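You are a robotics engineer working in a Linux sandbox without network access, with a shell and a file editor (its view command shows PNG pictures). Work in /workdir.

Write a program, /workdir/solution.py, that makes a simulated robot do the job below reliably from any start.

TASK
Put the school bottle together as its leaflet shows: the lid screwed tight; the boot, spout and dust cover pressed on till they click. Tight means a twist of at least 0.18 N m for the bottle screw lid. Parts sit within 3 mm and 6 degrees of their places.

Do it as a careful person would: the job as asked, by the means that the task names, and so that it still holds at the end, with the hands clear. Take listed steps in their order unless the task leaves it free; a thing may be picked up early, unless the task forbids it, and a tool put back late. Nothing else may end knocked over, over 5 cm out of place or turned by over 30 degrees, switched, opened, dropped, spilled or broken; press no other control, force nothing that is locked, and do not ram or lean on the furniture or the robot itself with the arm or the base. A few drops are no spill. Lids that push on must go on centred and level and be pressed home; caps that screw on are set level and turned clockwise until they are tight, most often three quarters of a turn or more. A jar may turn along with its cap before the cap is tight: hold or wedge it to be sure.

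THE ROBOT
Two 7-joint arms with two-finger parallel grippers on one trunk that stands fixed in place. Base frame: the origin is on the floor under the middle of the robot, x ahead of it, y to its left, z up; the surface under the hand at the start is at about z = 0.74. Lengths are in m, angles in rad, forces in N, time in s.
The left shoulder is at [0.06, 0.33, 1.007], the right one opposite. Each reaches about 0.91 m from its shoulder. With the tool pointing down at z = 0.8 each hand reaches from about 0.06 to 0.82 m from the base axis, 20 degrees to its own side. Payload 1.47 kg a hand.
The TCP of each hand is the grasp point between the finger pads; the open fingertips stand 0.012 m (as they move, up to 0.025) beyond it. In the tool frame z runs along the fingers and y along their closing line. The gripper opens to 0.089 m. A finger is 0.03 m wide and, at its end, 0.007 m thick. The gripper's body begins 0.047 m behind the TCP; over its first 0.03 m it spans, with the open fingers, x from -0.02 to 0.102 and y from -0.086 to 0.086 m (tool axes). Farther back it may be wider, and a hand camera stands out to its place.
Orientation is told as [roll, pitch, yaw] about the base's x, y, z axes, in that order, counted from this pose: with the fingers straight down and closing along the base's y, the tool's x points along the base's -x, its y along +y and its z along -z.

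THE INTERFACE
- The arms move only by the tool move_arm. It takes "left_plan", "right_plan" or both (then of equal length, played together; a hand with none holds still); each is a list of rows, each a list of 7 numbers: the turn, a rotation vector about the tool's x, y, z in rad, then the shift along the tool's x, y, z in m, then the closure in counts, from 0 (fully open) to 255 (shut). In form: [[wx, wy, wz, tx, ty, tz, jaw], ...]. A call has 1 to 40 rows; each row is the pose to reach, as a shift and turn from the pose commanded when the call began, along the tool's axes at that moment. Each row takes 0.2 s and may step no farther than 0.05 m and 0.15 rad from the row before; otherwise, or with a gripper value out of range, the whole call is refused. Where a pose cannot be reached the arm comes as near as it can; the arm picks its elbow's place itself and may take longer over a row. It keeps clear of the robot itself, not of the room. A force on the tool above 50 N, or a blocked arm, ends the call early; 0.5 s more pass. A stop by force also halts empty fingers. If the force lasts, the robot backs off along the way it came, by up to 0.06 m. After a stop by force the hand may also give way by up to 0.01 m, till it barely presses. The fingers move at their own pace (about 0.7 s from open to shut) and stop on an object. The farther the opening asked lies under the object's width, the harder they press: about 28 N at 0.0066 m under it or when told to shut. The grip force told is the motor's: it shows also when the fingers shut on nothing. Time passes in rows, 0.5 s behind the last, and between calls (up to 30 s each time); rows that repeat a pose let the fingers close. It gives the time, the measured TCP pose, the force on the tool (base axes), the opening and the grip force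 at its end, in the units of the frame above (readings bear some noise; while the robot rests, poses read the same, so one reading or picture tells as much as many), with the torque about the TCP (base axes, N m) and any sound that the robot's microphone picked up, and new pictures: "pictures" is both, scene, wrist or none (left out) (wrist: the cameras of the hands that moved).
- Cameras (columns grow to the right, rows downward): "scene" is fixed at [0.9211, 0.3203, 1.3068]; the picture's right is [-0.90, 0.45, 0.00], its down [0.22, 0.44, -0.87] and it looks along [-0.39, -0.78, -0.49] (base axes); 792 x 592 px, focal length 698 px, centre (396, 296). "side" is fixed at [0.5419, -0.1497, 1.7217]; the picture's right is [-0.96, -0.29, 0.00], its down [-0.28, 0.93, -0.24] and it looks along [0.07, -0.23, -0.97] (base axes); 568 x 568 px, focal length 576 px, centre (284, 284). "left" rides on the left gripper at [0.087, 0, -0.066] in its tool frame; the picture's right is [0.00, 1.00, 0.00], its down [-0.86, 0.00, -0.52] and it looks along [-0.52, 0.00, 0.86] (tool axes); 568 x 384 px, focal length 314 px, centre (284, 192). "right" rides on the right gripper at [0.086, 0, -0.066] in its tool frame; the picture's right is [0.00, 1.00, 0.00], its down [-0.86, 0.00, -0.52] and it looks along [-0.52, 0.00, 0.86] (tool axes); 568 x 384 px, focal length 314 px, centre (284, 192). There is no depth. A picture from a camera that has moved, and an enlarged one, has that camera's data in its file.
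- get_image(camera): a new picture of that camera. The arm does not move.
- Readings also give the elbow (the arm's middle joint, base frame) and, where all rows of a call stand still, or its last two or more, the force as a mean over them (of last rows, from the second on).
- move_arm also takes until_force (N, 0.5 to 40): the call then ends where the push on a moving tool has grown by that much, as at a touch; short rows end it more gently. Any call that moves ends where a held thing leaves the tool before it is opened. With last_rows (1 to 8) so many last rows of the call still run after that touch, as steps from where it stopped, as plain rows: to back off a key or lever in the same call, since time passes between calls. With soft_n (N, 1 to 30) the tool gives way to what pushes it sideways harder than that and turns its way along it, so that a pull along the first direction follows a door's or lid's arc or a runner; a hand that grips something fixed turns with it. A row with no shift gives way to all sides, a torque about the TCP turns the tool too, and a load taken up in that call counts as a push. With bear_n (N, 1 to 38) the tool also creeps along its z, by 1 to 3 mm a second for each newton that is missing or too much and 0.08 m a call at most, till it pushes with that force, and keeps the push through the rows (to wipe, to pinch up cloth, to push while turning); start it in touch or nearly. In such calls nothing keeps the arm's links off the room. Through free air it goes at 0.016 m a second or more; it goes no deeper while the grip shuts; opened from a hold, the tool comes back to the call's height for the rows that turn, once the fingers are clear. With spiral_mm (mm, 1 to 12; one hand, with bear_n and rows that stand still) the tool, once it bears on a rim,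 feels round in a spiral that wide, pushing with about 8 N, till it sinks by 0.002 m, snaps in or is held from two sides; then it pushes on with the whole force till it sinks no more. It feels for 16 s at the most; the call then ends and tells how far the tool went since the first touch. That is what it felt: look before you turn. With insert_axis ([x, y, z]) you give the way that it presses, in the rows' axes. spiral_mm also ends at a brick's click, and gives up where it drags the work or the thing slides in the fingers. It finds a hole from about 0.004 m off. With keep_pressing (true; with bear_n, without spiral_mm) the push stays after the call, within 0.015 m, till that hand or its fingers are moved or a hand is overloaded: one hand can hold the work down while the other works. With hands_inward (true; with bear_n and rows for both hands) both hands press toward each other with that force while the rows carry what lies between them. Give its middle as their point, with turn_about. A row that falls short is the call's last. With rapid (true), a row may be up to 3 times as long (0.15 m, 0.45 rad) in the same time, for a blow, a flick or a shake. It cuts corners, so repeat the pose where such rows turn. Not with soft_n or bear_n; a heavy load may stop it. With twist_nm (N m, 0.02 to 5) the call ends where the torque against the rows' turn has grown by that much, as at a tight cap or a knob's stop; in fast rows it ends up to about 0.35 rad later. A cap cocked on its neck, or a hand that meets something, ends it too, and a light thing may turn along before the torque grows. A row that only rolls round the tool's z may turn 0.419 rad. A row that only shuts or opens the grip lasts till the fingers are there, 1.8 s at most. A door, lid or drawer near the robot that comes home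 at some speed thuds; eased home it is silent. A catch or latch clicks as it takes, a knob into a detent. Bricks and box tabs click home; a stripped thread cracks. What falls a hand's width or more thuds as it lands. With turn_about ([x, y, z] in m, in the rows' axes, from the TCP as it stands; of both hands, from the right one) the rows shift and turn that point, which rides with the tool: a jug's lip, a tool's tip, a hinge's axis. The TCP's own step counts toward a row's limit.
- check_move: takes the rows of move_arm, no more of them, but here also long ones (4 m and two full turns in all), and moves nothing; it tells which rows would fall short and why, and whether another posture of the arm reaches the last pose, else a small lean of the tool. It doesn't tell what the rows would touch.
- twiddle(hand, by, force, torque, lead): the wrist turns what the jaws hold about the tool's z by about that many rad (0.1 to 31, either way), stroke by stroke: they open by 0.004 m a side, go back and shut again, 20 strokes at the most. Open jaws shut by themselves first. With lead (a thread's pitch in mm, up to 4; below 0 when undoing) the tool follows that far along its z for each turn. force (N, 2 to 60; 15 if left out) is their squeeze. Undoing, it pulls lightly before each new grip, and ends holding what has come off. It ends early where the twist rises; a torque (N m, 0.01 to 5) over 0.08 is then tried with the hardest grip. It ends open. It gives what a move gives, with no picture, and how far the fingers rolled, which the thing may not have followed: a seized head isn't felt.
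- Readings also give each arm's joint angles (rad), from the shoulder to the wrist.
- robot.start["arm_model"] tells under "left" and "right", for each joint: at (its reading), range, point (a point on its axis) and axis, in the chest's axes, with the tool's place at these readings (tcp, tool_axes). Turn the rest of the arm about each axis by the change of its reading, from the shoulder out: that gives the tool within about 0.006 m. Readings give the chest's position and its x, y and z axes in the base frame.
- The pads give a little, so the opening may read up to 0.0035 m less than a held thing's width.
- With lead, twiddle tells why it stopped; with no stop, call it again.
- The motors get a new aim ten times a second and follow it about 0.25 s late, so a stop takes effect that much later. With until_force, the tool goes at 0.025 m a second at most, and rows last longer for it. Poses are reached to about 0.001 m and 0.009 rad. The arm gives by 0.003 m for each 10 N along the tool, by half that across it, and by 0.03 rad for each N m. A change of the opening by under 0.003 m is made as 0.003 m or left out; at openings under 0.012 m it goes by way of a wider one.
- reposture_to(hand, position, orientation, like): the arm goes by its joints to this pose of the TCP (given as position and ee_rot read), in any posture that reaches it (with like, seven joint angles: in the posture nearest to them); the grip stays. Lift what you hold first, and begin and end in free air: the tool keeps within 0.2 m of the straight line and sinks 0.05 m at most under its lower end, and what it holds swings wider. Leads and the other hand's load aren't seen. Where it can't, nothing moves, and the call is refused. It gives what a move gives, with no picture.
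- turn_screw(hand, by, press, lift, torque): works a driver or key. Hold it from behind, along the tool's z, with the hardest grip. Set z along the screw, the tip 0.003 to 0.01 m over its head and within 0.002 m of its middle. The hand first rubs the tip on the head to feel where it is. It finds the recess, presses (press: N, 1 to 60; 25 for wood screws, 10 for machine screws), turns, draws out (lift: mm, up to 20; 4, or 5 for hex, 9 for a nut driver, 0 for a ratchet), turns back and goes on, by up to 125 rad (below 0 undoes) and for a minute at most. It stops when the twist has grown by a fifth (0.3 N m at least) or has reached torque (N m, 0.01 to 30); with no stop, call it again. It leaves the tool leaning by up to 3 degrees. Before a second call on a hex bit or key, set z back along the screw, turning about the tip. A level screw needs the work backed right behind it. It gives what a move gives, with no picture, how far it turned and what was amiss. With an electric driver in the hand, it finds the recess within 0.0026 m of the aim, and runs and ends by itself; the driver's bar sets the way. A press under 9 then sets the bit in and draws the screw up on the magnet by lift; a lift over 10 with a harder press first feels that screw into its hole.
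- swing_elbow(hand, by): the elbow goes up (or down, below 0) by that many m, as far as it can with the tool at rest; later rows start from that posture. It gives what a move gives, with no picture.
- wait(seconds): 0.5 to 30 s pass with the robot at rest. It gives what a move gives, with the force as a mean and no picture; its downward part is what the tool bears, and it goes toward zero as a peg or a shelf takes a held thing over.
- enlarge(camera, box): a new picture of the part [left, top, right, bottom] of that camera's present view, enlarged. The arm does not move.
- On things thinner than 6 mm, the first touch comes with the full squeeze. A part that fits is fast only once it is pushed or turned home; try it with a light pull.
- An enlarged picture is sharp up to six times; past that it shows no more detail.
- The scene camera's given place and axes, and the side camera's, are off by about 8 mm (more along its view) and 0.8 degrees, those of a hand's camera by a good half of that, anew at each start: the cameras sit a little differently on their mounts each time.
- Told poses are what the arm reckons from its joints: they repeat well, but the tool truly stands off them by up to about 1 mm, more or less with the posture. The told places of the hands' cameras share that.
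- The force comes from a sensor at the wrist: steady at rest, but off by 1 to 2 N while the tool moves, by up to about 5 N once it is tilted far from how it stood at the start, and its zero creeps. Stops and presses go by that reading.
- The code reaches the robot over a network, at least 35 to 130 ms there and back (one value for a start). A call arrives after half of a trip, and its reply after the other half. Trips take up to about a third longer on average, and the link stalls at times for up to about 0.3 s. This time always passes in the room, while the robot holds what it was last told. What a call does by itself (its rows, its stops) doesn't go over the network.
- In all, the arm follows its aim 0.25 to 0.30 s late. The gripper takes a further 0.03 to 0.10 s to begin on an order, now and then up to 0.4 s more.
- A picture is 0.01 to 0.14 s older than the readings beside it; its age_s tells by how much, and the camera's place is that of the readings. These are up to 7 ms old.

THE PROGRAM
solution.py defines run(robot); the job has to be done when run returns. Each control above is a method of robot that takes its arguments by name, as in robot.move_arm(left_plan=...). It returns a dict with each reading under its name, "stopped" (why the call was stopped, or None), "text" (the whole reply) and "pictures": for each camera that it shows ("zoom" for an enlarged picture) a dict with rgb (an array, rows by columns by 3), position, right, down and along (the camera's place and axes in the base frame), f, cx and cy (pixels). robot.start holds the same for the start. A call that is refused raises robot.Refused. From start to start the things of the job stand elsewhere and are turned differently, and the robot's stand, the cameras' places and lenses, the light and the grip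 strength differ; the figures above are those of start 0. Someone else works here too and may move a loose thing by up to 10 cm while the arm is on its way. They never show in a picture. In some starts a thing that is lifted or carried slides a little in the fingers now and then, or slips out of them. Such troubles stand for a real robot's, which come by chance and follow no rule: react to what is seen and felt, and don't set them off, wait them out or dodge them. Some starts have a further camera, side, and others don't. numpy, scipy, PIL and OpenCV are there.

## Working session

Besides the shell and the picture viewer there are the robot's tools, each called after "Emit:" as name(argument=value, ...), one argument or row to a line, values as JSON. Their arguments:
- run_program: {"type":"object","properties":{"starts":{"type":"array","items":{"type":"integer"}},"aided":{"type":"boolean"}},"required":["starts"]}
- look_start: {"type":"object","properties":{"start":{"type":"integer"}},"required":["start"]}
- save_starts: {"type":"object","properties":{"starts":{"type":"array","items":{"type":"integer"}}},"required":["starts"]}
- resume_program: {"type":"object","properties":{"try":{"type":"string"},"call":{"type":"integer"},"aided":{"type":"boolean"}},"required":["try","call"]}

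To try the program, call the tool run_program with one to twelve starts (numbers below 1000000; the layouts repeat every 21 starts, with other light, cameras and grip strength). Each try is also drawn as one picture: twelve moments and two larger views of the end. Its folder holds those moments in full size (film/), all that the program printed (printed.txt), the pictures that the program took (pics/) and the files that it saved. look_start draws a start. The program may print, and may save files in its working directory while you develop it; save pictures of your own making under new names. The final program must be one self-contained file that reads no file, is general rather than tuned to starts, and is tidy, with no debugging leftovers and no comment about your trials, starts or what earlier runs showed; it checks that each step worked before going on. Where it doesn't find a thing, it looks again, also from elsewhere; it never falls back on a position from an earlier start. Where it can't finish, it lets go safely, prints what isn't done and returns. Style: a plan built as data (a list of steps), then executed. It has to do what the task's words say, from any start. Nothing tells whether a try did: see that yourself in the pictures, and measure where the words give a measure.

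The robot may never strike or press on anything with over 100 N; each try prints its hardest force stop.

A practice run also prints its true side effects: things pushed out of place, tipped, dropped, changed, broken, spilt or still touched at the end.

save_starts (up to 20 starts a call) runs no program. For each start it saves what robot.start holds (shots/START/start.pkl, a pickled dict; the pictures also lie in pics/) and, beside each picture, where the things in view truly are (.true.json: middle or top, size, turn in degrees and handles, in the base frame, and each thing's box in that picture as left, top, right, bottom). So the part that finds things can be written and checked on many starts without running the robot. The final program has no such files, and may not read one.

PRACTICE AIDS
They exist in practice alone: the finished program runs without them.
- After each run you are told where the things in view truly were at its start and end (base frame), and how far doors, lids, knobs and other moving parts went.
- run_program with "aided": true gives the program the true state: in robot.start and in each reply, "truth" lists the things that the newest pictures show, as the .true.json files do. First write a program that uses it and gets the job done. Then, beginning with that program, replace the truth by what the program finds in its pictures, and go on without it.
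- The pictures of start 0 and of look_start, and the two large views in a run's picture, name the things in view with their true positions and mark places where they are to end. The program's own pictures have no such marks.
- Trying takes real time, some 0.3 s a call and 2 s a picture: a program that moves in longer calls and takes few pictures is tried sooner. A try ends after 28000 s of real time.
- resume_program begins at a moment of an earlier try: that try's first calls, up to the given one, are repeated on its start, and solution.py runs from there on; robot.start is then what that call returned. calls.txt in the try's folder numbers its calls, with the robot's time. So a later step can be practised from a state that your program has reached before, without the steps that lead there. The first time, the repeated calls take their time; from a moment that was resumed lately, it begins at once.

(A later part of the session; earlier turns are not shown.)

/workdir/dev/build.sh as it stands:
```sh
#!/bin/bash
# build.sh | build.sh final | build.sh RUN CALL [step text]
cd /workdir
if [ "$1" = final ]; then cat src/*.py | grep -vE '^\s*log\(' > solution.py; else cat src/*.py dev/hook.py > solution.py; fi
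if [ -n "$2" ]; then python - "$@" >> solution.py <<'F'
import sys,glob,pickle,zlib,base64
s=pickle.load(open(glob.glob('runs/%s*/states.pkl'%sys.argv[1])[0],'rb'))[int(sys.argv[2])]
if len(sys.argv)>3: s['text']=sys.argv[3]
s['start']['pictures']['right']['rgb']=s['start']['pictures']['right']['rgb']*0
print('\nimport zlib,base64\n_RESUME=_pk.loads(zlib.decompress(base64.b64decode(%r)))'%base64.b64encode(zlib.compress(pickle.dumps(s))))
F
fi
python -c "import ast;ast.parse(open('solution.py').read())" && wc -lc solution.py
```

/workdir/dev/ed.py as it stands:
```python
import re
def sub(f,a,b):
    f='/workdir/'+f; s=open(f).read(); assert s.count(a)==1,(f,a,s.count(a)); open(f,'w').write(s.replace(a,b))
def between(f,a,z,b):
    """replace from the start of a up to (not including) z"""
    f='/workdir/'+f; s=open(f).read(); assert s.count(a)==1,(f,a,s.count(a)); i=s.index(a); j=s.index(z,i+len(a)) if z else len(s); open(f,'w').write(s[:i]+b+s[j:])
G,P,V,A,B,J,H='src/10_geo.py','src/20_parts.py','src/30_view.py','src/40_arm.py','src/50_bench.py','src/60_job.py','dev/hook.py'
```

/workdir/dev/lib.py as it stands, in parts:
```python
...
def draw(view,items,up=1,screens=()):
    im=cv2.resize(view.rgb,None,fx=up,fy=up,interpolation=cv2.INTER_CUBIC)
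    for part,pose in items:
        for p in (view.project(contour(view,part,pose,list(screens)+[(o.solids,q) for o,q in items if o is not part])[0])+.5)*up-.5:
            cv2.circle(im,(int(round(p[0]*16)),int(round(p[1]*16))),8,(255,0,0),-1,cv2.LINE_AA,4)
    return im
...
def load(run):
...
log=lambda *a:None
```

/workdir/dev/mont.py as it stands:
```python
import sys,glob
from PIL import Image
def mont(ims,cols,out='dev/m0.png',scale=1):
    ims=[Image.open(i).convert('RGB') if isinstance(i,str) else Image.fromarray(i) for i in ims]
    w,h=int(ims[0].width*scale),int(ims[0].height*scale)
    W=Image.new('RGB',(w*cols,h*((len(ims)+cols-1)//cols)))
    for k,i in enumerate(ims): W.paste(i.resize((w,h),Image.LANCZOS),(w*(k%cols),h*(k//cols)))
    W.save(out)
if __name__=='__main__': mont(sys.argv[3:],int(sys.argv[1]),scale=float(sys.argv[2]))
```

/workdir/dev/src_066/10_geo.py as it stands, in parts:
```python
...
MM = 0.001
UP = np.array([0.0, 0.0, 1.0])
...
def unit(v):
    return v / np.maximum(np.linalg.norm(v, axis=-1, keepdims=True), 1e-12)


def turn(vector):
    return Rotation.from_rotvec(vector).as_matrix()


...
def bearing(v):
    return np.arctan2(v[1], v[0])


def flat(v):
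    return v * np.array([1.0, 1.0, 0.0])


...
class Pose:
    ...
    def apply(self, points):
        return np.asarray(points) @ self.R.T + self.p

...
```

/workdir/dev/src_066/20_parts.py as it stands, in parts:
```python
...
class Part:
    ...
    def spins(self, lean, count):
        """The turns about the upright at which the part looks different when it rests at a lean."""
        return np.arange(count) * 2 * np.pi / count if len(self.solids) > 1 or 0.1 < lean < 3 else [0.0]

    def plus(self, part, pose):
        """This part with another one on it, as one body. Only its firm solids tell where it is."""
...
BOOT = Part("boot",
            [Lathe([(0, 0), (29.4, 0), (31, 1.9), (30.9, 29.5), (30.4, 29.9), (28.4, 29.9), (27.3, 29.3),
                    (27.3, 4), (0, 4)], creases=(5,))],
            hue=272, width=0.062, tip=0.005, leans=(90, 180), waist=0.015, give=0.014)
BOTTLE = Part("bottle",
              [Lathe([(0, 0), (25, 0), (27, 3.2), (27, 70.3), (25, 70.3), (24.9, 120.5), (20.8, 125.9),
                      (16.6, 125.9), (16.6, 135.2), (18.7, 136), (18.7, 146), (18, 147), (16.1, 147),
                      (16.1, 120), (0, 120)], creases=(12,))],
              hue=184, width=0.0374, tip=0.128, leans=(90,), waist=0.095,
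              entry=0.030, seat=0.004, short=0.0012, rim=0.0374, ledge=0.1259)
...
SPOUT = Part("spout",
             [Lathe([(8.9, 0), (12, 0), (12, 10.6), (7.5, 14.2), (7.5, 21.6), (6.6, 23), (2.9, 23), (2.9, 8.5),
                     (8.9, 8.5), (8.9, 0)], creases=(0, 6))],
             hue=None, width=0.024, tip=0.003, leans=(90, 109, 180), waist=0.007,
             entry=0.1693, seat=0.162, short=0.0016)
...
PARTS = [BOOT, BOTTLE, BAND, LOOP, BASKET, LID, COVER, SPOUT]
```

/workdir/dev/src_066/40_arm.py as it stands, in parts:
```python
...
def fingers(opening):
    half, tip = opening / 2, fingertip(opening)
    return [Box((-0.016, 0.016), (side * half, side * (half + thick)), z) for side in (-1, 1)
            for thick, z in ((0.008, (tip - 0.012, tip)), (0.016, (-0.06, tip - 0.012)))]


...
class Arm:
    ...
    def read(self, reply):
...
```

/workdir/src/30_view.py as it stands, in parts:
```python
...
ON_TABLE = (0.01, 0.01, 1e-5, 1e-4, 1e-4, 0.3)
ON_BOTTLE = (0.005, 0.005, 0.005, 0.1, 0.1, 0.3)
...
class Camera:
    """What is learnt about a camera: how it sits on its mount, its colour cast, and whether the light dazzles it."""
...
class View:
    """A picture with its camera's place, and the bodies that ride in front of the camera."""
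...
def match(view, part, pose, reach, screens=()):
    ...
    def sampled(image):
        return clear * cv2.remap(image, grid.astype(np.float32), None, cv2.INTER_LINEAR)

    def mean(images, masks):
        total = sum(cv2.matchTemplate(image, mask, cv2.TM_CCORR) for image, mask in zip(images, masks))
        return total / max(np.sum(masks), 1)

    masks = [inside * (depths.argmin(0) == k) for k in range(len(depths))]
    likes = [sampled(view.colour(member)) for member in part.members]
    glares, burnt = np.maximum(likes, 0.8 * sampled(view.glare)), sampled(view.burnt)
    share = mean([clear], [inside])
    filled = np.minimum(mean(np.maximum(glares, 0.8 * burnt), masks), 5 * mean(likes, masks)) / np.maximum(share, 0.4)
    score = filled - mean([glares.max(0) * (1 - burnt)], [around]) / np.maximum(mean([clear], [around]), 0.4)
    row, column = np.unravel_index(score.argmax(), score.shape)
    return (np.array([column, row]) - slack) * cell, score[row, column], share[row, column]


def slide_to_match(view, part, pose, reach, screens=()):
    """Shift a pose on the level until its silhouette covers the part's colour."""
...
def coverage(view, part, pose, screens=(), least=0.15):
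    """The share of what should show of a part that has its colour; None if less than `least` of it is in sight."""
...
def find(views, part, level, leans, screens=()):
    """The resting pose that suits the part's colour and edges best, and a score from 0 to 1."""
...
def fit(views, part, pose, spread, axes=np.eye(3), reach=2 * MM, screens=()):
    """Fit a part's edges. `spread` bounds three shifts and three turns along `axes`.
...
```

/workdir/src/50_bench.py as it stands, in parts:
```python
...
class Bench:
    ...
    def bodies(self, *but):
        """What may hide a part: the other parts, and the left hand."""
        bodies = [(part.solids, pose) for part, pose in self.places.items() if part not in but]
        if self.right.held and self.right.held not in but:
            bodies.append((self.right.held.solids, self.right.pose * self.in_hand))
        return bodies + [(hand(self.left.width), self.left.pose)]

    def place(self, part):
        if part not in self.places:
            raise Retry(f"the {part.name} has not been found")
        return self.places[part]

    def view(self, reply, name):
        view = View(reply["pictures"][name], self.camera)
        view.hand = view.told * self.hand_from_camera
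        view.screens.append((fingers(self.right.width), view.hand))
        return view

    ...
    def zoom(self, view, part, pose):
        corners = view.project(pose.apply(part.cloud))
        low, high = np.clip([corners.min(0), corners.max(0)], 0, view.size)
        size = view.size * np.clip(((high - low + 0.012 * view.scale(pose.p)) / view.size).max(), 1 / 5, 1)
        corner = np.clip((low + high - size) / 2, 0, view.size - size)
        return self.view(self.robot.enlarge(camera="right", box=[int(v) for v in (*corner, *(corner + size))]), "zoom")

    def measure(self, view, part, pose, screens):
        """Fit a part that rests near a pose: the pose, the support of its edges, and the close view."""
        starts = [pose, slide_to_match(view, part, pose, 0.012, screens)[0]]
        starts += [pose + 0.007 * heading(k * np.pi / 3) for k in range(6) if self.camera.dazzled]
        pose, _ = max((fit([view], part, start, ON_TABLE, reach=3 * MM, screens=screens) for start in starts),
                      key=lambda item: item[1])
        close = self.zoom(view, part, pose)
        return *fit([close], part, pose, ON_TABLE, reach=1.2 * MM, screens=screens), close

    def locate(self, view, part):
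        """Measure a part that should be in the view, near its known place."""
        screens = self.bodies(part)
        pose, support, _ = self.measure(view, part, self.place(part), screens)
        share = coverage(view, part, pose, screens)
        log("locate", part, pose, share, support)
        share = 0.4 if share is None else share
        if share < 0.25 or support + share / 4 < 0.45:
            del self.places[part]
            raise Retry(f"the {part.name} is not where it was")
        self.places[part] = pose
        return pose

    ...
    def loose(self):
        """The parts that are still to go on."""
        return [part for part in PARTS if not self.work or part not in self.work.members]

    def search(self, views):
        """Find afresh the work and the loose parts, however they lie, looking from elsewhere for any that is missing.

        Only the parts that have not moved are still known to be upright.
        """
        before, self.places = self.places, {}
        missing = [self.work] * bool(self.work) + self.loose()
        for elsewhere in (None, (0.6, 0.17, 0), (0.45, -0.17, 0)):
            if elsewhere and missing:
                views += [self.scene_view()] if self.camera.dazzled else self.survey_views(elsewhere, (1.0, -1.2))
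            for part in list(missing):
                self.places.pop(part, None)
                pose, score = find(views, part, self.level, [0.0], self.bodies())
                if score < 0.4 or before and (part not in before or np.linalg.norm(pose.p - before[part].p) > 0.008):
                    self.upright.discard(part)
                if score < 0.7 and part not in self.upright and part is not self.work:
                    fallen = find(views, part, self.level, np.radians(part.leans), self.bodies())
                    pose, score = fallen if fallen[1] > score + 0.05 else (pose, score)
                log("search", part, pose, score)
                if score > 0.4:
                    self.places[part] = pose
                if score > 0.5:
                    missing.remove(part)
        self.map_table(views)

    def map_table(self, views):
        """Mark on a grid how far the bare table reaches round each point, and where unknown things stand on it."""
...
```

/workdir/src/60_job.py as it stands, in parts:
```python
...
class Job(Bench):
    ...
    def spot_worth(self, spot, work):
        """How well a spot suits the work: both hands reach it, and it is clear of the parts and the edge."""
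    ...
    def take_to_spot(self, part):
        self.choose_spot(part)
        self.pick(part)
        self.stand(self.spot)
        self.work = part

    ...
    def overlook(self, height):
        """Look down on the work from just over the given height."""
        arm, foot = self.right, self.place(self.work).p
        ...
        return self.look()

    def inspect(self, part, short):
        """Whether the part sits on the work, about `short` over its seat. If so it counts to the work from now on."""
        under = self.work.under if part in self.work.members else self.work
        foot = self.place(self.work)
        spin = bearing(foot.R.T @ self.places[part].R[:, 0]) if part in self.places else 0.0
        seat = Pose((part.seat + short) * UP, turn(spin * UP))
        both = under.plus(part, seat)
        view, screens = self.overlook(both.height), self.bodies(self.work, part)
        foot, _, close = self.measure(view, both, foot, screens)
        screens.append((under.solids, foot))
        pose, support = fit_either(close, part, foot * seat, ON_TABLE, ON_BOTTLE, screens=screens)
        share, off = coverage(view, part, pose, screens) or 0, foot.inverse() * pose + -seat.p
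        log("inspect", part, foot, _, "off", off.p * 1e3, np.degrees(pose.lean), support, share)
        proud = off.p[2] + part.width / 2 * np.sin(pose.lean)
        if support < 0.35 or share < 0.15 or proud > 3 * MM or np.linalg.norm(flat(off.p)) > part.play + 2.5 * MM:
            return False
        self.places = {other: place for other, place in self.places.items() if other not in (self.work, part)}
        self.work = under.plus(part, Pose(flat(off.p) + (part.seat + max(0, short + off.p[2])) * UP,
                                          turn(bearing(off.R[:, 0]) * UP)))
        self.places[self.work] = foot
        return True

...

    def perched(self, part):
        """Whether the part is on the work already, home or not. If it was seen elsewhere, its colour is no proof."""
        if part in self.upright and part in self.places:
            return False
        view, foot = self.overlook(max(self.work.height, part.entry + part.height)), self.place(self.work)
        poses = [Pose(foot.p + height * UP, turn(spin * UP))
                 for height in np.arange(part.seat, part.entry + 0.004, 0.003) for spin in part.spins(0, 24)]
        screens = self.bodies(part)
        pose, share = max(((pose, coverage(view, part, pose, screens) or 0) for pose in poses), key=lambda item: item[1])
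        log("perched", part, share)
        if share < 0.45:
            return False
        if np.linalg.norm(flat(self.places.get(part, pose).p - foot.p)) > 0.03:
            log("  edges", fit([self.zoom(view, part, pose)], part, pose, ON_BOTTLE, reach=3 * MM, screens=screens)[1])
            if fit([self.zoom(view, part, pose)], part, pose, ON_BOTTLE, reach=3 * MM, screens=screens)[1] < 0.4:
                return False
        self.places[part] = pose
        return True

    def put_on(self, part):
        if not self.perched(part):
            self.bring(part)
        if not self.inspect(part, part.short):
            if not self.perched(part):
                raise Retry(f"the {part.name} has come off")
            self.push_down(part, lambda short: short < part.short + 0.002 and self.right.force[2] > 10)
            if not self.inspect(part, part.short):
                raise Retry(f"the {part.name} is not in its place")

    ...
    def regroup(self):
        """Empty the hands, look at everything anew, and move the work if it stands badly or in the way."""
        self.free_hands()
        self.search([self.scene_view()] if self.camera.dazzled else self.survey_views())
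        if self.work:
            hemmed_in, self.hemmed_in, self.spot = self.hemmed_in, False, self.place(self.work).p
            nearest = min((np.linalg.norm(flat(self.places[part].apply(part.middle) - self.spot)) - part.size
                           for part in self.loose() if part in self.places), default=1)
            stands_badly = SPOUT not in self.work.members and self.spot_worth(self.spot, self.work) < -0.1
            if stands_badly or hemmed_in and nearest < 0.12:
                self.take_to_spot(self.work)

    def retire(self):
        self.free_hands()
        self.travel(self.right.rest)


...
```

Emit:
run_program(
  starts=[0],
)

```text
start 0: the program ran to its end; ended at 1176 s after 560 calls; force stops 0; side effects: none; picture: runs/067_start0/film.png
truly, at the start (base frame, m): bottle boot middle [0.628, -0.436, 0.755], turned -120.0 degrees; grip band middle [0.656, -0.562, 0.751], turned -36.0 degrees; carry loop middle [0.463, -0.378, 0.744], turned -85.0 degrees; fruit basket insert middle [0.731, -0.411, 0.771], turned -61.0 degrees; school bottle middle [0.835, -0.219, 0.813], turned -171.0 degrees; bottle screw lid middle [0.542, -0.491, 0.755], turned -123.0 degrees; drinking spout middle [0.631, -0.238, 0.752], turned -135.0 degrees; dust cover middle [0.677, -0.321, 0.757], turned -164.0 degrees; green felt marker middle [0.302, -0.588, 0.748], turned -41.0 degrees; pink felt marker middle [0.338, -0.624, 0.748], turned -48.0 degrees; red felt marker middle [0.383, -0.668, 0.748], turned -43.0 degrees; purple marker cap middle [0.194, -0.648, 0.759], turned -45.0 degrees; yellow marker cap middle [0.238, -0.691, 0.759], turned -45.0 degrees; blue felt marker middle [0.419, -0.705, 0.748], turned -49.0 degrees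; red marker cap middle [0.154, -0.687, 0.759], turned -45.0 degrees; pink marker cap middle [0.198, -0.731, 0.759], turned -45.0 degrees
truly, at the end (base frame, m): bottle boot middle [0.523, -0.247, 0.755], turned -101.0 degrees; grip band middle [0.524, -0.247, 0.825], turned -5.0 degrees; carry loop middle [0.515, -0.255, 0.873], turned -141.0 degrees; fruit basket insert middle [0.524, -0.247, 0.862], turned -53.0 degrees; school bottle middle [0.523, -0.247, 0.818], turned -171.0 degrees; bottle screw lid middle [0.523, -0.247, 0.895], turned -6.0 degrees; drinking spout middle [0.631, -0.238, 0.752], turned -135.0 degrees; dust cover middle [0.677, -0.321, 0.757], turned -164.0 degrees; green felt marker middle [0.302, -0.588, 0.748], turned -41.0 degrees; packed supply bin middle [0.673, 0.43, 0.906], turned -51.0 degrees; pink felt marker middle [0.338, -0.624, 0.748], turned -48.0 degrees; red felt marker middle [0.383, -0.668, 0.748], turned -43.0 degrees; backpack middle [0.632, 0.379, 0.796], turned 135.0 degrees
set the bottle in the boot: the bottle is not where it was
set the spout on the lid: the spout is not where it was
set the spout on the lid: the spout is not where it was
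set the spout on the lid: the spout is not where it was
set the spout on the lid: the spout is not where it was
set the spout on the lid: the spout is not where it was
set the spout on the lid: the spout is not where it was
set the spout on the lid: the spout is not where it was
set the spout on the lid: the spout is not where it was
not done: set the spout on the lid; press the spout home; set the dust cover over the spout; press the dust cover home; take the hands clear
```

```bash
cd /workdir; grep -E 'RETRY|spout|lies|spot \[|screwed|seen|search bottle|locate bottle|perched bottle|edges' runs/067_start0/log.txt | head -36 | cut -c1-150; python - <<'F'
import sys; sys.path.insert(0,'dev')
from lib import *
import re
V=load('067_start0'); L=open('runs/067_start0/log.txt').read()
k=int(re.search(r'\d+/(\d+)\s+RETRY the spout',L).group(1)); print(k)
mont([draw(v,list(v.places.items())) for v in V[k-1:k+8]],3,scale=.7)
F
```

```text
  0/0   == find the parts and a clear spot [-1.05 -0.65 0.44 2.37 0.26 1.38 2.40]
 19/5   search bottle [840.7 -214.8 740.0] 0.68
 19/5   search spout [635.0 -232.8 740.0] 0.64
 19/5   spot [0.53 -0.27 0.74] 0.0929
 24/5   == stand the boot on the clear spot [-1.77 -0.82 1.76 2.14 0.97 1.06 1.74]
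 24/5   spot [0.53 -0.27 0.74] 0.0929
 63/17  locate bottle [836.4 -213.2 739.8] 0.70 0.18
 63/17  RETRY the bottle is not where it was
 68/18  search bottle [840.7 -215.0 739.8] 0.68
 68/18  search spout [634.9 -233.0 739.8] 0.63
 68/18  spot [0.52 -0.25 0.74] 0.0569
 90/23  perched bottle 0
109/29    lies 0/-163:0.82 90/101:0.25 90/-88:0.28 89/-141:0.25 90/-115:0.21 89/-56:0.24 90/28:0.20 89/120:0.23
109/29  search bottle [835.6 -220.0 739.8] -163.73 0.82
114/31  locate bottle [836.1 -219.2 739.8] 0.87 0.62
119/33  locate bottle [835.8 -219.3 739.8] 0.91 0.55
362/87  screwed 12.62 True
371/89  == set the spout on the lid [-1.22 0.20 1.46 2.07 -0.22 1.05 -0.37]
371/89  grasp spout 0.60 [0.00 0.00 0.00] 0.0084
377/91  locate spout [633.9 -233.3 739.8] 0.77 0.23
377/91  RETRY the spout is not where it was
383/92  search spout [635.0 -232.8 739.8] 0.68
387/93  perched spout 0.45
404/99    lies 90/68:0.07 108/16:0.11 89/15:0.11 90/14:0.09 108/17:0.11 89/-127:0.14 109/-44:0.10 90/-58:0.05
404/99  search spout [623.5 -111.4 751.8] lean 90.0 -127.44 0.14
404/99  RETRY the spout is not where it was
409/100 search spout [635.0 -232.8 739.8] 0.68
413/101 perched spout 0.40
429/107   lies 89/-137:0.20 90/16:0.20 89/-140:0.22 90/16:0.22 90/47:0.14 108/-134:0.09 90/-51:0.09 108/-144:0.08
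429/107 search spout [626.2 -58.6 751.8] lean 90.0 16.90 0.22
429/107 RETRY the spout is not where it was
434/108 search spout [635.0 -232.8 739.8] 0.68
438/109 perched spout 0.40
456/115   lies 90/-6:0.16 108/61:0.10 89/-150:0.13 179/141:0.12 89/140:0.08 109/-127:0.12 109/129:0.14 89/-56:0.09
456/115 search spout [610.0 -116.7 751.8] lean 90.0 -6.01 0.16
456/115 RETRY the spout is not where it was
91
```

View /workdir/dev/m0.png

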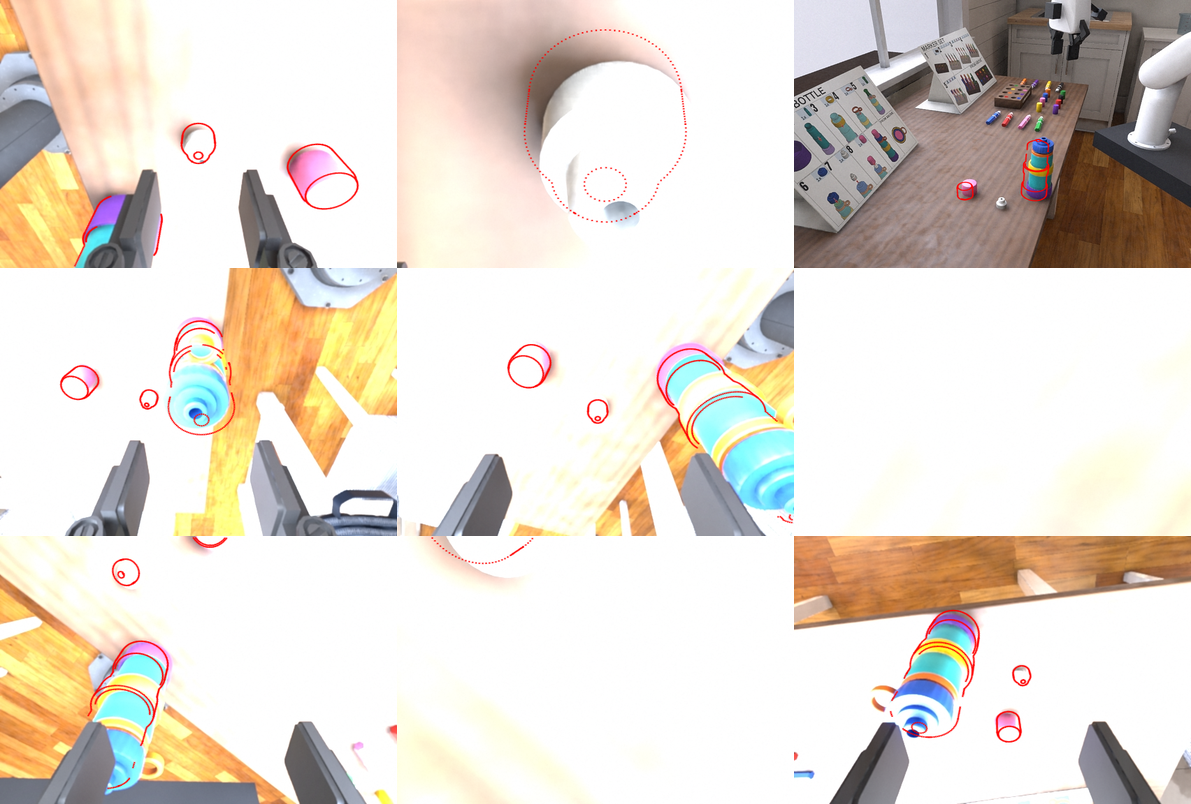

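```bash
cd /workdir/dev; python - <<'F'
from ed import *
between(B,'''    def measure(self, view, part, pose, screens):''','''    def locate''','''    def measure(self, view, part, pose, screens):
        """Fit a part that rests near a pose: the pose, the support of its edges, and the close view."""
        def best(view, starts, reach):
            fits = ((*fit([view], part, start, ON_TABLE, reach=reach, screens=screens), view) for start in starts)
            return max(fits, key=lambda item: item[1])

        rough = best(view, [pose, slide_to_match(view, part, pose, 0.012, screens)[0]], 3 * MM)[0]
        found = best(self.zoom(view, part, rough), [rough], 1.2 * MM)
        if found[1] > 0.45:
            return found
        around = [pose + [x, y, 0] for x, y in itertools.product(np.arange(-8, 9, 4) * MM, repeat=2)]
        return max(found, best(self.zoom(view, part, pose), around, 2 * MM), key=lambda item: item[1])

''')
sub(B,'''                if score > 0.5:
                    missing.remove(part)
''','''                if score > 0.5:
                    missing.remove(part)
                    if self.camera.dazzled and pose.lean < 0.2:
                        self.upright.add(part)
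''')
sub(B,'''        Only the parts that have not moved are still known to be upright.
''','''        A part that has moved no longer counts as upright, unless the hand's camera is too dazzled to examine it.
''')
sub(V,'''    glares, burnt = np.maximum(likes, 0.8 * sampled(view.glare)), sampled(view.burnt)
    share = mean([clear], [inside])
    filled = np.minimum(mean(np.maximum(glares, 0.8 * burnt), masks), 5 * mean(likes, masks)) / np.maximum(share, 0.4)
    score = filled - mean([glares.max(0) * (1 - burnt)], [around]) / np.maximum(mean([clear], [around]), 0.4)
''','''    glares = np.maximum(likes, 0.8 * sampled(view.glare * (1 - view.burnt)))
    possible, share = np.maximum(glares, 0.8 * sampled(view.burnt)), mean([clear], [inside])
    filled = np.minimum(mean(possible, masks), 5 * mean(likes, masks)) / np.maximum(share, 0.4)
    score = filled - mean([glares.max(0)], [around]) / np.maximum(mean([clear], [around]), 0.4)
''')
F
cd ..; cat > dev/t19.py <<'F'
# survey regression on logged views: old sources against new
import sys,os,glob,pickle,numpy as np,cv2
src=sys.argv[1]
for f in sorted(glob.glob(src+'/*.py')): exec(compile(open(f).read(),f,'exec'))
log=lambda *a:None
rows=[]
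for d in sorted(glob.glob('runs/057_*')+glob.glob('runs/043_*')):
    E=pickle.load(open(d+'/pics.pkl','rb')); C=Camera('r') if 'src_' in src else Camera(); C.mount,C.cast=E[4]['mount'],E[4]['cast']; V=[]
    for e in E[:4]:
        v=View({**e['pic'],'rgb':cv2.imdecode(e['pic']['rgb'],1)},C); v.screens=[(fingers(e['width']),v.told*Pose(*e['hfc']))]; V.append(v)
    r=[]
    for p in PARTS:
        pose,s=find(V,p,.74,[0.]); r.append(s if np.linalg.norm(pose.p-E[4]['places'][p.name][0])<.003 else -s)
    rows.append(r+[np.mean([v.smooth.min(2)>248 for v in V])])
np.set_printoptions(precision=2,suppress=True); rows=np.array(rows); print(src,rows.min(0),rows.mean(0),rows[:,-1].max())
F
python dev/t19.py dev/src_058 & python dev/t19.py src; wait; dev/build.sh
```

```text
dev/src_058 [0.71 0.78 0.78 0.58 0.78 0.75 0.75 0.7  0.  ] [0.76 0.82 0.82 0.67 0.82 0.81 0.8  0.75 0.  ] 0.009962771420187793
src [0.71 0.78 0.78 0.58 0.78 0.75 0.75 0.69 0.  ] [0.76 0.82 0.82 0.66 0.82 0.81 0.79 0.75 0.  ] 0.009962771420187793
 1802 91803 solution.py
```

Emit:
run_program(
  starts=[0],
)

```text
start 0: the program ran to its end; ended at 775 s after 465 calls; force stops 0; side effects: none; picture: runs/068_start0/film.png
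truly, at the start (base frame, m): bottle boot middle [0.628, -0.436, 0.755], turned -120.0 degrees; grip band middle [0.656, -0.562, 0.751], turned -36.0 degrees; carry loop middle [0.463, -0.378, 0.744], turned -85.0 degrees; fruit basket insert middle [0.731, -0.411, 0.771], turned -61.0 degrees; school bottle middle [0.835, -0.219, 0.813], turned -171.0 degrees; bottle screw lid middle [0.542, -0.491, 0.755], turned -123.0 degrees; drinking spout middle [0.631, -0.238, 0.752], turned -135.0 degrees; dust cover middle [0.677, -0.321, 0.757], turned -164.0 degrees; green felt marker middle [0.302, -0.588, 0.748], turned -41.0 degrees; pink felt marker middle [0.338, -0.624, 0.748], turned -48.0 degrees; red felt marker middle [0.383, -0.668, 0.748], turned -43.0 degrees; purple marker cap middle [0.194, -0.648, 0.759], turned -45.0 degrees; yellow marker cap middle [0.238, -0.691, 0.759], turned -45.0 degrees; blue felt marker middle [0.419, -0.705, 0.748], turned -49.0 degrees; red marker cap middle [0.154, -0.687, 0.759], turned -45.0 degrees; pink marker cap middle [0.198, -0.731, 0.759], turned -45.0 degrees
truly, at the end (base frame, m): bottle boot middle [0.526, -0.271, 0.755], turned -105.0 degrees; grip band middle [0.526, -0.271, 0.825], turned -12.0 degrees; carry loop middle [0.463, -0.378, 0.744], turned -85.0 degrees; fruit basket insert middle [0.731, -0.411, 0.771], turned -61.0 degrees; school bottle middle [0.526, -0.271, 0.818], turned -173.0 degrees; bottle screw lid middle [0.542, -0.491, 0.755], turned -123.0 degrees; drinking spout middle [0.631, -0.238, 0.752], turned -135.0 degrees; dust cover middle [0.677, -0.321, 0.757], turned -164.0 degrees; green felt marker middle [0.302, -0.588, 0.748], turned -41.0 degrees; packed supply bin middle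 [0.673, 0.43, 0.906], turned -51.0 degrees; pink felt marker middle [0.338, -0.624, 0.748], turned -48.0 degrees; red felt marker middle [0.383, -0.668, 0.748], turned -43.0 degrees; backpack middle [0.632, 0.379, 0.796], turned 135.0 degrees
slide the grip band down the bottle: the grip band is not where it was
lay the carry loop round the neck: the carry loop is not in its place
lay the carry loop round the neck: the carry loop is not in its place
lay the carry loop round the neck: the carry loop is not in its place
lay the carry loop round the neck: the carry loop is not in its place
lay the carry loop round the neck: the carry loop is not in its place
lay the carry loop round the neck: the carry loop is not in its place
lay the carry loop round the neck: the carry loop is not in its place
lay the carry loop round the neck: the carry loop is not in its place
not done: lay the carry loop round the neck; hang the fruit basket in the mouth; set the lid on the neck; hold the bottle and screw the lid tight; let go of the bottle; set the spout on the lid; press the spout home; set the dust cover over the spout; press the dust cover home; take the hands clear
```

```bash
cd /workdir; grep -E 'RETRY|search|perched|edges|locate grip|seen' runs/068_start0/log.txt | head -36 | cut -c1-130; python - <<'F'
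import sys; sys.path.insert(0,'dev')
from lib import *
import re
V=load('068_start0'); L=open('runs/068_start0/log.txt').read()
k=int(re.search(r'\d+/(\d+)\s+RETRY the grip',L).group(1)); print(k)
mont([draw(v,list(v.places.items())) for v in V[k-2:k+4]],3,scale=.7)
F
```

```text
 20/5   search boot [630.6 -432.4 740.0] 0.65
 20/5   search bottle [840.3 -215.9 740.0] 0.68
 20/5   search grip band [658.1 -559.9 740.0] 0.59
 20/5   search carry loop [463.1 -361.0 740.0] 0.61
 20/5   search fruit basket [733.7 -410.0 740.0] 0.70
 20/5   search lid [542.5 -487.1 740.0] 0.73
 20/5   search dust cover [680.2 -317.5 740.0] 0.66
 20/5   search spout [634.5 -233.9 740.0] 0.64
125/31    seen grip band 0.0000
125/31  RETRY the grip band is not where it was
130/32  search assembled bottle [527.8 -265.2 739.8] 0.73
130/32  search grip band [734.2 -517.5 739.8] 0.62
130/32  search carry loop [102.5 -1041.9 739.8] 0.30
130/32  search fruit basket [733.7 -410.1 739.8] 0.69
130/32  search lid [542.4 -487.4 739.8] 0.73
130/32  search dust cover [680.0 -317.7 739.8] 0.66
130/32  search spout [634.6 -234.0 739.8] 0.67
131/33  search carry loop [102.5 -1042.1 739.8] 0.33
132/34  search carry loop [82.9 -1023.6 739.8] 0.34
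139/36  locate grip band [732.8 -517.9 739.8] 0.96 0.71
144/38  locate grip band [733.3 -518.2 739.8] 0.97 0.66
190/45  perched carry loop 0.52
197/48  perched carry loop 0.51
210/52  RETRY the carry loop is not in its place
218/53  search assembled bottle [527.1 -265.4 739.8] 0.66
218/53  search carry loop [102.3 -1042.4 739.8] 0.31
218/53  search fruit basket [733.7 -410.2 739.8] 0.70
218/53  search lid [542.4 -487.3 739.8] 0.73
218/53  search dust cover [680.1 -317.7 739.8] 0.66
218/53  search spout [634.5 -234.0 739.8] 0.67
219/54  search carry loop [102.6 -1042.0 739.8] 0.33
220/55  search carry loop [102.7 -1042.0 739.8] 0.34
224/56  perched carry loop 0.73
233/59  perched carry loop 0.74
246/63  RETRY the carry loop is not in its place
252/64  search assembled bottle [527.3 -265.3 739.8] 0.66
31
```

View /workdir/dev/m0.png

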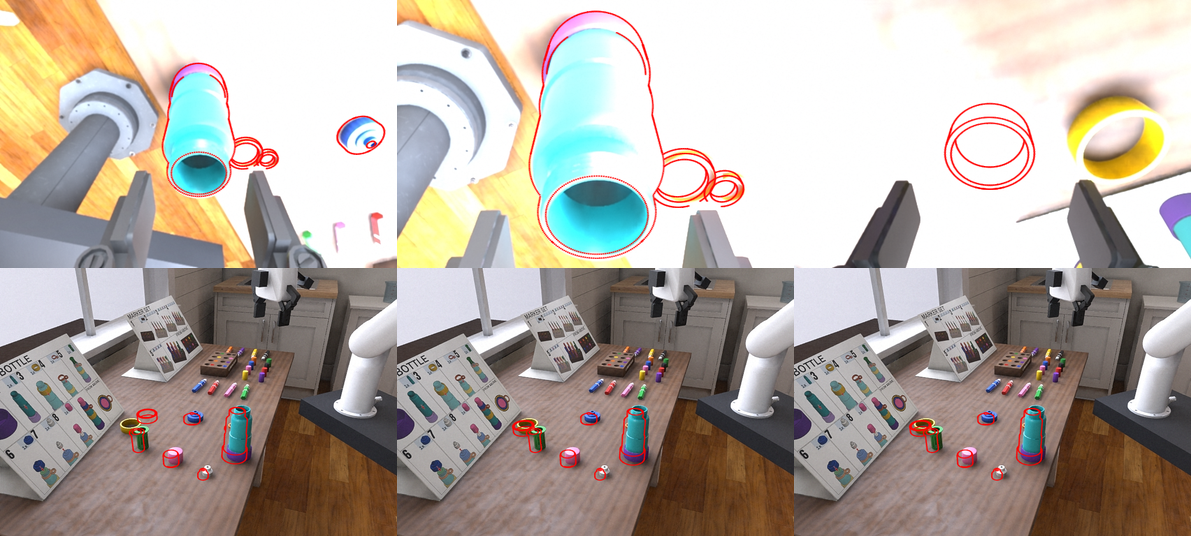

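```bash
cd /workdir/dev; python - <<'F'
from ed import *
sub(B,'''                pose, score = find(views, part, self.level, [0.0], self.bodies())
''','''                pose, score = find(views, part, self.level, [0.0], self.bodies())
                if score < 0.5 and part in before and self.hidden(views, part, before[part]):
                    self.places[part] = before[part]
                    continue
''')
sub(B,'''    def search(self, views):''','''    def hidden(self, views, part, pose):
        return all(coverage(view, part, pose, self.bodies(), least=0.7) is None for view in views)

    def search(self, views):''')
F
cd ..; dev/build.sh; sed -n '/def search/,/self.map_table/p' src/50_bench.py
```

```text
 1808 92120 solution.py
    def search(self, views):
        """Find afresh the work and the loose parts, however they lie, looking from elsewhere for any that is missing.

        A part that has moved no longer counts as upright, unless the hand's camera is too dazzled to examine it.
        """
        before, self.places = self.places, {}
        missing = [self.work] * bool(self.work) + self.loose()
        for elsewhere in (None, (0.6, 0.17, 0), (0.45, -0.17, 0)):
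            if elsewhere and missing:
                views += [self.scene_view()] if self.camera.dazzled else self.survey_views(elsewhere, (1.0, -1.2))
            for part in list(missing):
                self.places.pop(part, None)
                pose, score = find(views, part, self.level, [0.0], self.bodies())
                if score < 0.5 and part in before and self.hidden(views, part, before[part]):
                    self.places[part] = before[part]
                    continue
                if score < 0.4 or before and (part not in before or np.linalg.norm(pose.p - before[part].p) > 0.008):
                    self.upright.discard(part)
                if score < 0.7 and part not in self.upright and part is not self.work:
                    fallen = find(views, part, self.level, np.radians(part.leans), self.bodies())
                    pose, score = fallen if fallen[1] > score + 0.05 else (pose, score)
                log("search", part, pose, score)
                if score > 0.4:
                    self.places[part] = pose
                if score > 0.5:
                    missing.remove(part)
                    if self.camera.dazzled and pose.lean < 0.2:
                        self.upright.add(part)
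        self.map_table(views)
```

Emit:
run_program(
  starts=[0,0],
)

```text
start 0: the program ran to its end; ended at 291 s after 155 calls; force stops 0; side effects: none; picture: runs/069_start0/film.png
truly, at the start (base frame, m): bottle boot middle [0.628, -0.436, 0.755], turned -120.0 degrees; grip band middle [0.656, -0.562, 0.751], turned -36.0 degrees; carry loop middle [0.463, -0.378, 0.744], turned -85.0 degrees; fruit basket insert middle [0.731, -0.411, 0.771], turned -61.0 degrees; school bottle middle [0.835, -0.219, 0.813], turned -171.0 degrees; bottle screw lid middle [0.542, -0.491, 0.755], turned -123.0 degrees; drinking spout middle [0.631, -0.238, 0.752], turned -135.0 degrees; dust cover middle [0.677, -0.321, 0.757], turned -164.0 degrees; green felt marker middle [0.302, -0.588, 0.748], turned -41.0 degrees; pink felt marker middle [0.338, -0.624, 0.748], turned -48.0 degrees; red felt marker middle [0.383, -0.668, 0.748], turned -43.0 degrees; purple marker cap middle [0.194, -0.648, 0.759], turned -45.0 degrees; yellow marker cap middle [0.238, -0.691, 0.759], turned -45.0 degrees; blue felt marker middle [0.419, -0.705, 0.748], turned -49.0 degrees; red marker cap middle [0.154, -0.687, 0.759], turned -45.0 degrees; pink marker cap middle [0.198, -0.731, 0.759], turned -45.0 degrees
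truly, at the end (base frame, m): bottle boot middle [0.529, -0.272, 0.755], turned -101.0 degrees; grip band middle [0.656, -0.562, 0.751], turned -36.0 degrees; carry loop middle [0.463, -0.378, 0.744], turned -85.0 degrees; fruit basket insert middle [0.731, -0.411, 0.771], turned -61.0 degrees; school bottle middle [0.529, -0.272, 0.818], turned -173.0 degrees; bottle screw lid middle [0.542, -0.491, 0.755], turned -123.0 degrees; drinking spout middle [0.631, -0.238, 0.752], turned -135.0 degrees; dust cover middle [0.677, -0.321, 0.757], turned -164.0 degrees; green felt marker middle [0.302, -0.588, 0.748], turned -41.0 degrees; packed supply bin middle [0.673, 0.43, 0.906], turned -51.0 degrees; pink felt marker middle [0.338, -0.624, 0.748], turned -48.0 degrees; red felt marker middle [0.383, -0.668, 0.748], turned -43.0 degrees; backpack middle [0.632, 0.379, 0.796], turned 135.0 degrees
set the bottle in the boot: the bottle is not in its place
set the bottle in the boot: no way to take the boot
set the bottle in the boot: no way to take the boot
set the bottle in the boot: no way to take the boot
set the bottle in the boot: no way to take the boot
set the bottle in the boot: no way to take the boot
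set the bottle in the boot: no way to take the boot
set the bottle in the boot: no way to take the boot
not done: set the bottle in the boot; press the bottle into the boot; slide the grip band down the bottle; lay the carry loop round the neck; hang the fruit basket in the mouth; set the lid on the neck; hold the bottle and screw the lid tight; let go of the bottle; set the spout on the lid; press the spout home; set the dust cover over the spout; press the dust cover home; take the hands clear
```

```bash
cd /workdir; sed -n '/check the camera/,$p' runs/069_start0/log.txt | grep -vE '  press|pushed' | head -32 | cut -c1-170; python - <<'F'
import sys; sys.path.insert(0,'dev')
from lib import *
V=load('069_start0')
v,z=V[24],V[25]; ims=[draw(v,list(v.places.items()))]
both=BOOT.plus(BOTTLE,Pose((BOTTLE.seat+BOTTLE.short)*UP))
for q in V[25:27]:
    if q.e['kind']=='zoom':
        f,s=fit([q],both,fit([v],both,v.places[BOOT],ON_TABLE,reach=3*MM)[0],ON_TABLE,reach=1.2*MM); ims.append(draw(q,[(both,f)]))
mont(ims,3,scale=.8)
F
```

```text
 44/10  == check the camera against the boot [-1.80 -0.84 1.82 2.14 0.99 1.03 1.69]
 59/16  mount [-0.77 -2.79 1.29 -0.00 -0.00 -0.00] [0.66 0.69 0.71]
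 59/16  locate boot [528.7 -272.7 739.6] 0 0
 59/16  == set the bottle in the boot [-2.35 -0.29 2.46 2.22 0.28 0.72 -2.31]
 59/16  grasp bottle 0.20 [-0.00 0.42 0.00] 0.44
 65/18  locate bottle [836.3 -219.1 739.6] 0.85 0.57
 71/21  locate bottle [836.0 -219.2 739.6] 0.93 0.49
 72/21  closed bottle 0.0366 27.90 [-0.10 -0.10 0.20] [-2.65 -1.06 2.37 0.96 0.90 0.97 -0.58]
 79/23    either [-1.08 -0.37 0.00] [0.01 0.01 0.00] 0.53 [-13.3 -7.5 -2.6] [2.8 -3.7 1.2] 0.53
 79/23  load bottle 0.53 0.95
 81/25  locate boot [529.0 -272.4 739.6] 0.98 0.63
 86/25  lowered bottle [0.09 0.11 0.93] [0.20 -0.20 0.50] 0.0366
 89/26  there boot 0.81
 96/28    either [-0.59 -0.43 0.00] [-0.00 -0.00 -0.00] 0.57 [3.3 0.7 0.2] [0.36 -1.39 -0.00] 0.68
 96/28  inspect bottle [529.8 -272.0 739.6] 0.57 off [3.4 -0.5 0.2] 1.44 0.68 0.95
 99/29  perched bottle 1.00
102/31  locate boot [530.0 -272.0 739.6] 0.88 0.77
115/31     ! heard: snap [-1.87 -0.26 1.94 2.13 0.30 0.94 -0.46]
122/33    either [0.09 -0.27 -0.00] [-0.00 -0.00 -0.00] 0.47 [3.4 0.6 -1.2] [0.40 -1.54 -0.00] 0.59
122/33  inspect bottle [530.2 -272.2 739.6] 0.59 off [3.4 -0.6 -1.2] 1.59 0.59 0.98
122/33  RETRY the bottle is not in its place
127/33  untwisted [-1.06 -0.66 0.63 2.14 0.37 1.56 2.60]
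128/34  search boot [529.9 -267.2 739.6] 0.43
128/34  search bottle [524.2 -275.7 739.6] 0.74
128/34  search grip band [657.4 -561.1 739.6] 0.59
128/34  search fruit basket [733.1 -411.1 739.6] 0.69
128/34  search lid [541.8 -488.2 739.6] 0.72
128/34  search dust cover [679.5 -318.5 739.6] 0.67
128/34  search spout [634.0 -234.7 739.6] 0.67
130/36  search boot [530.0 -267.1 739.6] 0.54
130/36  spot [0.63 -0.15 0.74] -0.0006
130/36  RETRY no way to take the boot
```

View /workdir/dev/m0.png

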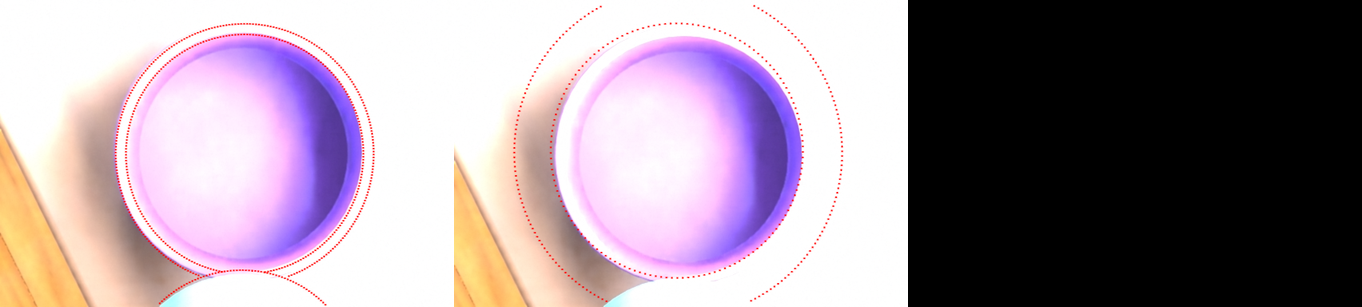

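```bash
cd /workdir/dev; python - <<'F'
from ed import *
sub(J,'''        proud = off.p[2] + part.width / 2 * np.sin(pose.lean)
        if support < 0.35 or share < 0.15 or proud > 3 * MM or np.linalg.norm(flat(off.p)) > part.play + 2.5 * MM:
            return False
        self.places = {other: place for other, place in self.places.items() if other not in (self.work, part)}
        self.work = under.plus(part, Pose(flat(off.p) + (part.seat + max(0, short + off.p[2])) * UP,
                                          turn(bearing(off.R[:, 0]) * UP)))
''','''        proud, shift = off.p[2] + part.width / 2 * np.sin(pose.lean), flat(off.apply(part.middle))
        if support < 0.35 or share < 0.15 or proud > 3 * MM or np.linalg.norm(shift) > part.play + 2.5 * MM:
            return False
        self.places = {other: place for other, place in self.places.items() if other not in (self.work, part)}
        shift = unit(shift) * min(np.linalg.norm(shift), part.play)
        self.work = under.plus(part, Pose(shift + (part.seat + max(0, short + off.p[2])) * UP,
                                          turn(bearing(off.R[:, 0]) * UP)))
''')
between(J,'''    def perched(self, part):''','''    def put_on''','''    def distance_to_work(self, part):
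        return np.linalg.norm(flat(self.places[part].apply(part.middle) - self.place(self.work).p))

    def perched(self, part):
        """Whether the part is on the work already, home or not. If it was seen elsewhere, its colour is no proof."""
        elsewhere = part in self.places and self.distance_to_work(part) > 0.03
        if elsewhere and part in self.upright:
            return False
        view, screens = self.overlook(max(self.work.height, part.entry + part.height)), self.bodies(part)
        poses = [Pose(self.places[self.work].p + height * UP, turn(spin * UP))
                 for height in np.arange(part.seat, part.entry + 0.004, 0.003) for spin in part.spins(0, 24)]
        shares = [coverage(view, part, pose, screens) or 0 for pose in poses]
        pose = poses[np.argmax(shares)]
        log("perched", part, max(shares), elsewhere)
        if max(shares) < 0.45:
            return False
        if elsewhere and fit([self.zoom(view, part, pose)], part, pose, ON_BOTTLE, screens=screens)[1] < 0.4:
            return False
        self.places[part] = pose
        return True

''')
between(J,'''            nearest = min((np.linalg''','''    def retire''','''            nearest = min((self.distance_to_work(part) for part in self.loose() if part in self.places), default=1)
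            stands_badly = SPOUT not in self.work.members and self.spot_worth(self.spot, self.work) < -0.1
            if nearest > 0.03 and (stands_badly or hemmed_in and nearest < 0.16):
                self.take_to_spot(self.work)

''')
F
cd ..; dev/build.sh
```

```text
 1810 92152 solution.py
```

Emit:
run_program(
  starts=[0],
)

```text
start 0: the program ran to its end; ended at 764 s after 478 calls; force stops 0; side effects: none; picture: runs/070_start0/film.png
truly, at the start (base frame, m): bottle boot middle [0.628, -0.436, 0.755], turned -120.0 degrees; grip band middle [0.656, -0.562, 0.751], turned -36.0 degrees; carry loop middle [0.463, -0.378, 0.744], turned -85.0 degrees; fruit basket insert middle [0.731, -0.411, 0.771], turned -61.0 degrees; school bottle middle [0.835, -0.219, 0.813], turned -171.0 degrees; bottle screw lid middle [0.542, -0.491, 0.755], turned -123.0 degrees; drinking spout middle [0.631, -0.238, 0.752], turned -135.0 degrees; dust cover middle [0.677, -0.321, 0.757], turned -164.0 degrees; green felt marker middle [0.302, -0.588, 0.748], turned -41.0 degrees; pink felt marker middle [0.338, -0.624, 0.748], turned -48.0 degrees; red felt marker middle [0.383, -0.668, 0.748], turned -43.0 degrees; purple marker cap middle [0.194, -0.648, 0.759], turned -45.0 degrees; yellow marker cap middle [0.238, -0.691, 0.759], turned -45.0 degrees; blue felt marker middle [0.419, -0.705, 0.748], turned -49.0 degrees; red marker cap middle [0.154, -0.687, 0.759], turned -45.0 degrees; pink marker cap middle [0.198, -0.731, 0.759], turned -45.0 degrees
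truly, at the end (base frame, m): bottle boot middle [0.532, -0.269, 0.755], turned -106.0 degrees; grip band middle [0.532, -0.269, 0.825], turned -13.0 degrees; carry loop middle [0.523, -0.276, 0.873], turned -142.0 degrees; fruit basket insert middle [0.532, -0.269, 0.862], turned -51.0 degrees; school bottle middle [0.532, -0.269, 0.817], turned -172.0 degrees; bottle screw lid middle [0.532, -0.269, 0.895], turned 3.0 degrees; drinking spout middle [0.532, -0.269, 0.913], turned -131.0 degrees; dust cover middle [0.532, -0.269, 0.914], turned -152.0 degrees; green felt marker middle [0.302, -0.588, 0.748], turned -41.0 degrees; packed supply bin middle [0.673, 0.43, 0.906], turned -51.0 degrees; pink felt marker middle [0.338, -0.624, 0.748], turned -48.0 degrees; red felt marker middle [0.383, -0.668, 0.748], turned -43.0 degrees; backpack middle [0.632, 0.379, 0.796], turned 135.0 degrees
slide the grip band down the bottle: the grip band is not where it was
done
```

```bash
cd /workdir; cp -r src dev/src_070; grep -E ' (locate|load|inspect|there|screwed|seen)' runs/070_start0/log.txt | sed -E 's/\[[0-9]{3}[^]]*\]//; s/^ *[0-9]+\/[0-9]+ +//; s/assembled bottle/work/' | cut -c1-70 | paste - - - | column -t -s$'\t' | cut -c1-200
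```

```text
bash: column: command not found
```

```bash
cd /workdir; grep -E ' (locate|load|inspect|there|screwed|seen)' runs/070_start0/log.txt | sed -E 's/\[[0-9]{3}[^]]*\]//; s/^ *[0-9]+\/[0-9]+ +//; s/assembled bottle/work/' | cut -c1-70 | paste -d'|' - - - ; awk 'length>120' <(cat src/*.py | grep -vE '^\s*log\(')
```

```text
locate boot  0.94 0.54|locate boot  0.98 0.34|locate boot  0 0
locate bottle  0.84 0.56|locate bottle  0.93 0.53|load bottle 0.64 0.93
locate boot  0.96 0.65|there boot 0.87|inspect bottle  0.52 off [-0.13 -0.03 0.00] 0.0008 0.58 1.00
locate work  0.96 0.53|inspect bottle  0.63 off [-0.56 -0.20 0.00] 0.0028 0.58 0.96|seen grip band 0.0000
locate grip band  0.95 0.70|locate grip band  0.99 0.62|load grip band 0.74 1.00
locate work  0.94 0.70|there work 0.94|inspect grip band  0.66 off [-0.06 0.12 -0.00] 0.0007 0.69 0.99
locate carry loop  0.67 0.69|locate carry loop  0.78 0.72|load carry loop 0.71 0.95
locate work  0.93 0.56|there work 0.93|inspect carry loop  0.53 off [0.65 0.92 -0.00] 0.0011 0.61 0.88
locate fruit basket  0.84 0.66|locate fruit basket  0.80 0.84|load fruit basket 0.74 0.92
locate work  0.84 0.59|there work 0.88|inspect fruit basket  0.64 off [1.12 0.04 -0.00] 0.0024 0.58 0.92
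locate lid  0.79 0.63|locate lid  0.89 0.75|load lid 0.70 0.95
locate work  0.85 0.75|there work 0.93|inspect lid  0.65 off [-0.39 0.02 -0.00] 0.0022 0.54 0.93
locate work  0.91 0.70|locate work  0.77 0.48|screwed 12.66 True
inspect lid  0.53 off [-0.41 0.12 -0.55] 1.71 0.77 0.89|locate spout  0.90 0.58|locate spout  0.93 0.55
load spout 0.63 0.98|locate work  0.87 0.55|there work 0.91
inspect spout  0.58 off [0.38 0.04 0.00] 0.0043 0.44 0.94|locate work  0.90 0.58|inspect spout  0.63 off [-2.23 0.76 -0.00] 0.0064 0.49 0.78
locate dust cover  0.91 0.61|locate dust cover  0.92 0.60|load dust cover 0.63 0.86
locate work  0.82 0.58|there work 0.79|inspect dust cover  0.59 off [0.06 0.06 -0.00] 0.0076 0.52 0.91
locate work  0.86 0.52|inspect dust cover  0.52 off [0.17 0.10 -0.00] 0.0086 0.53 0.87|
```

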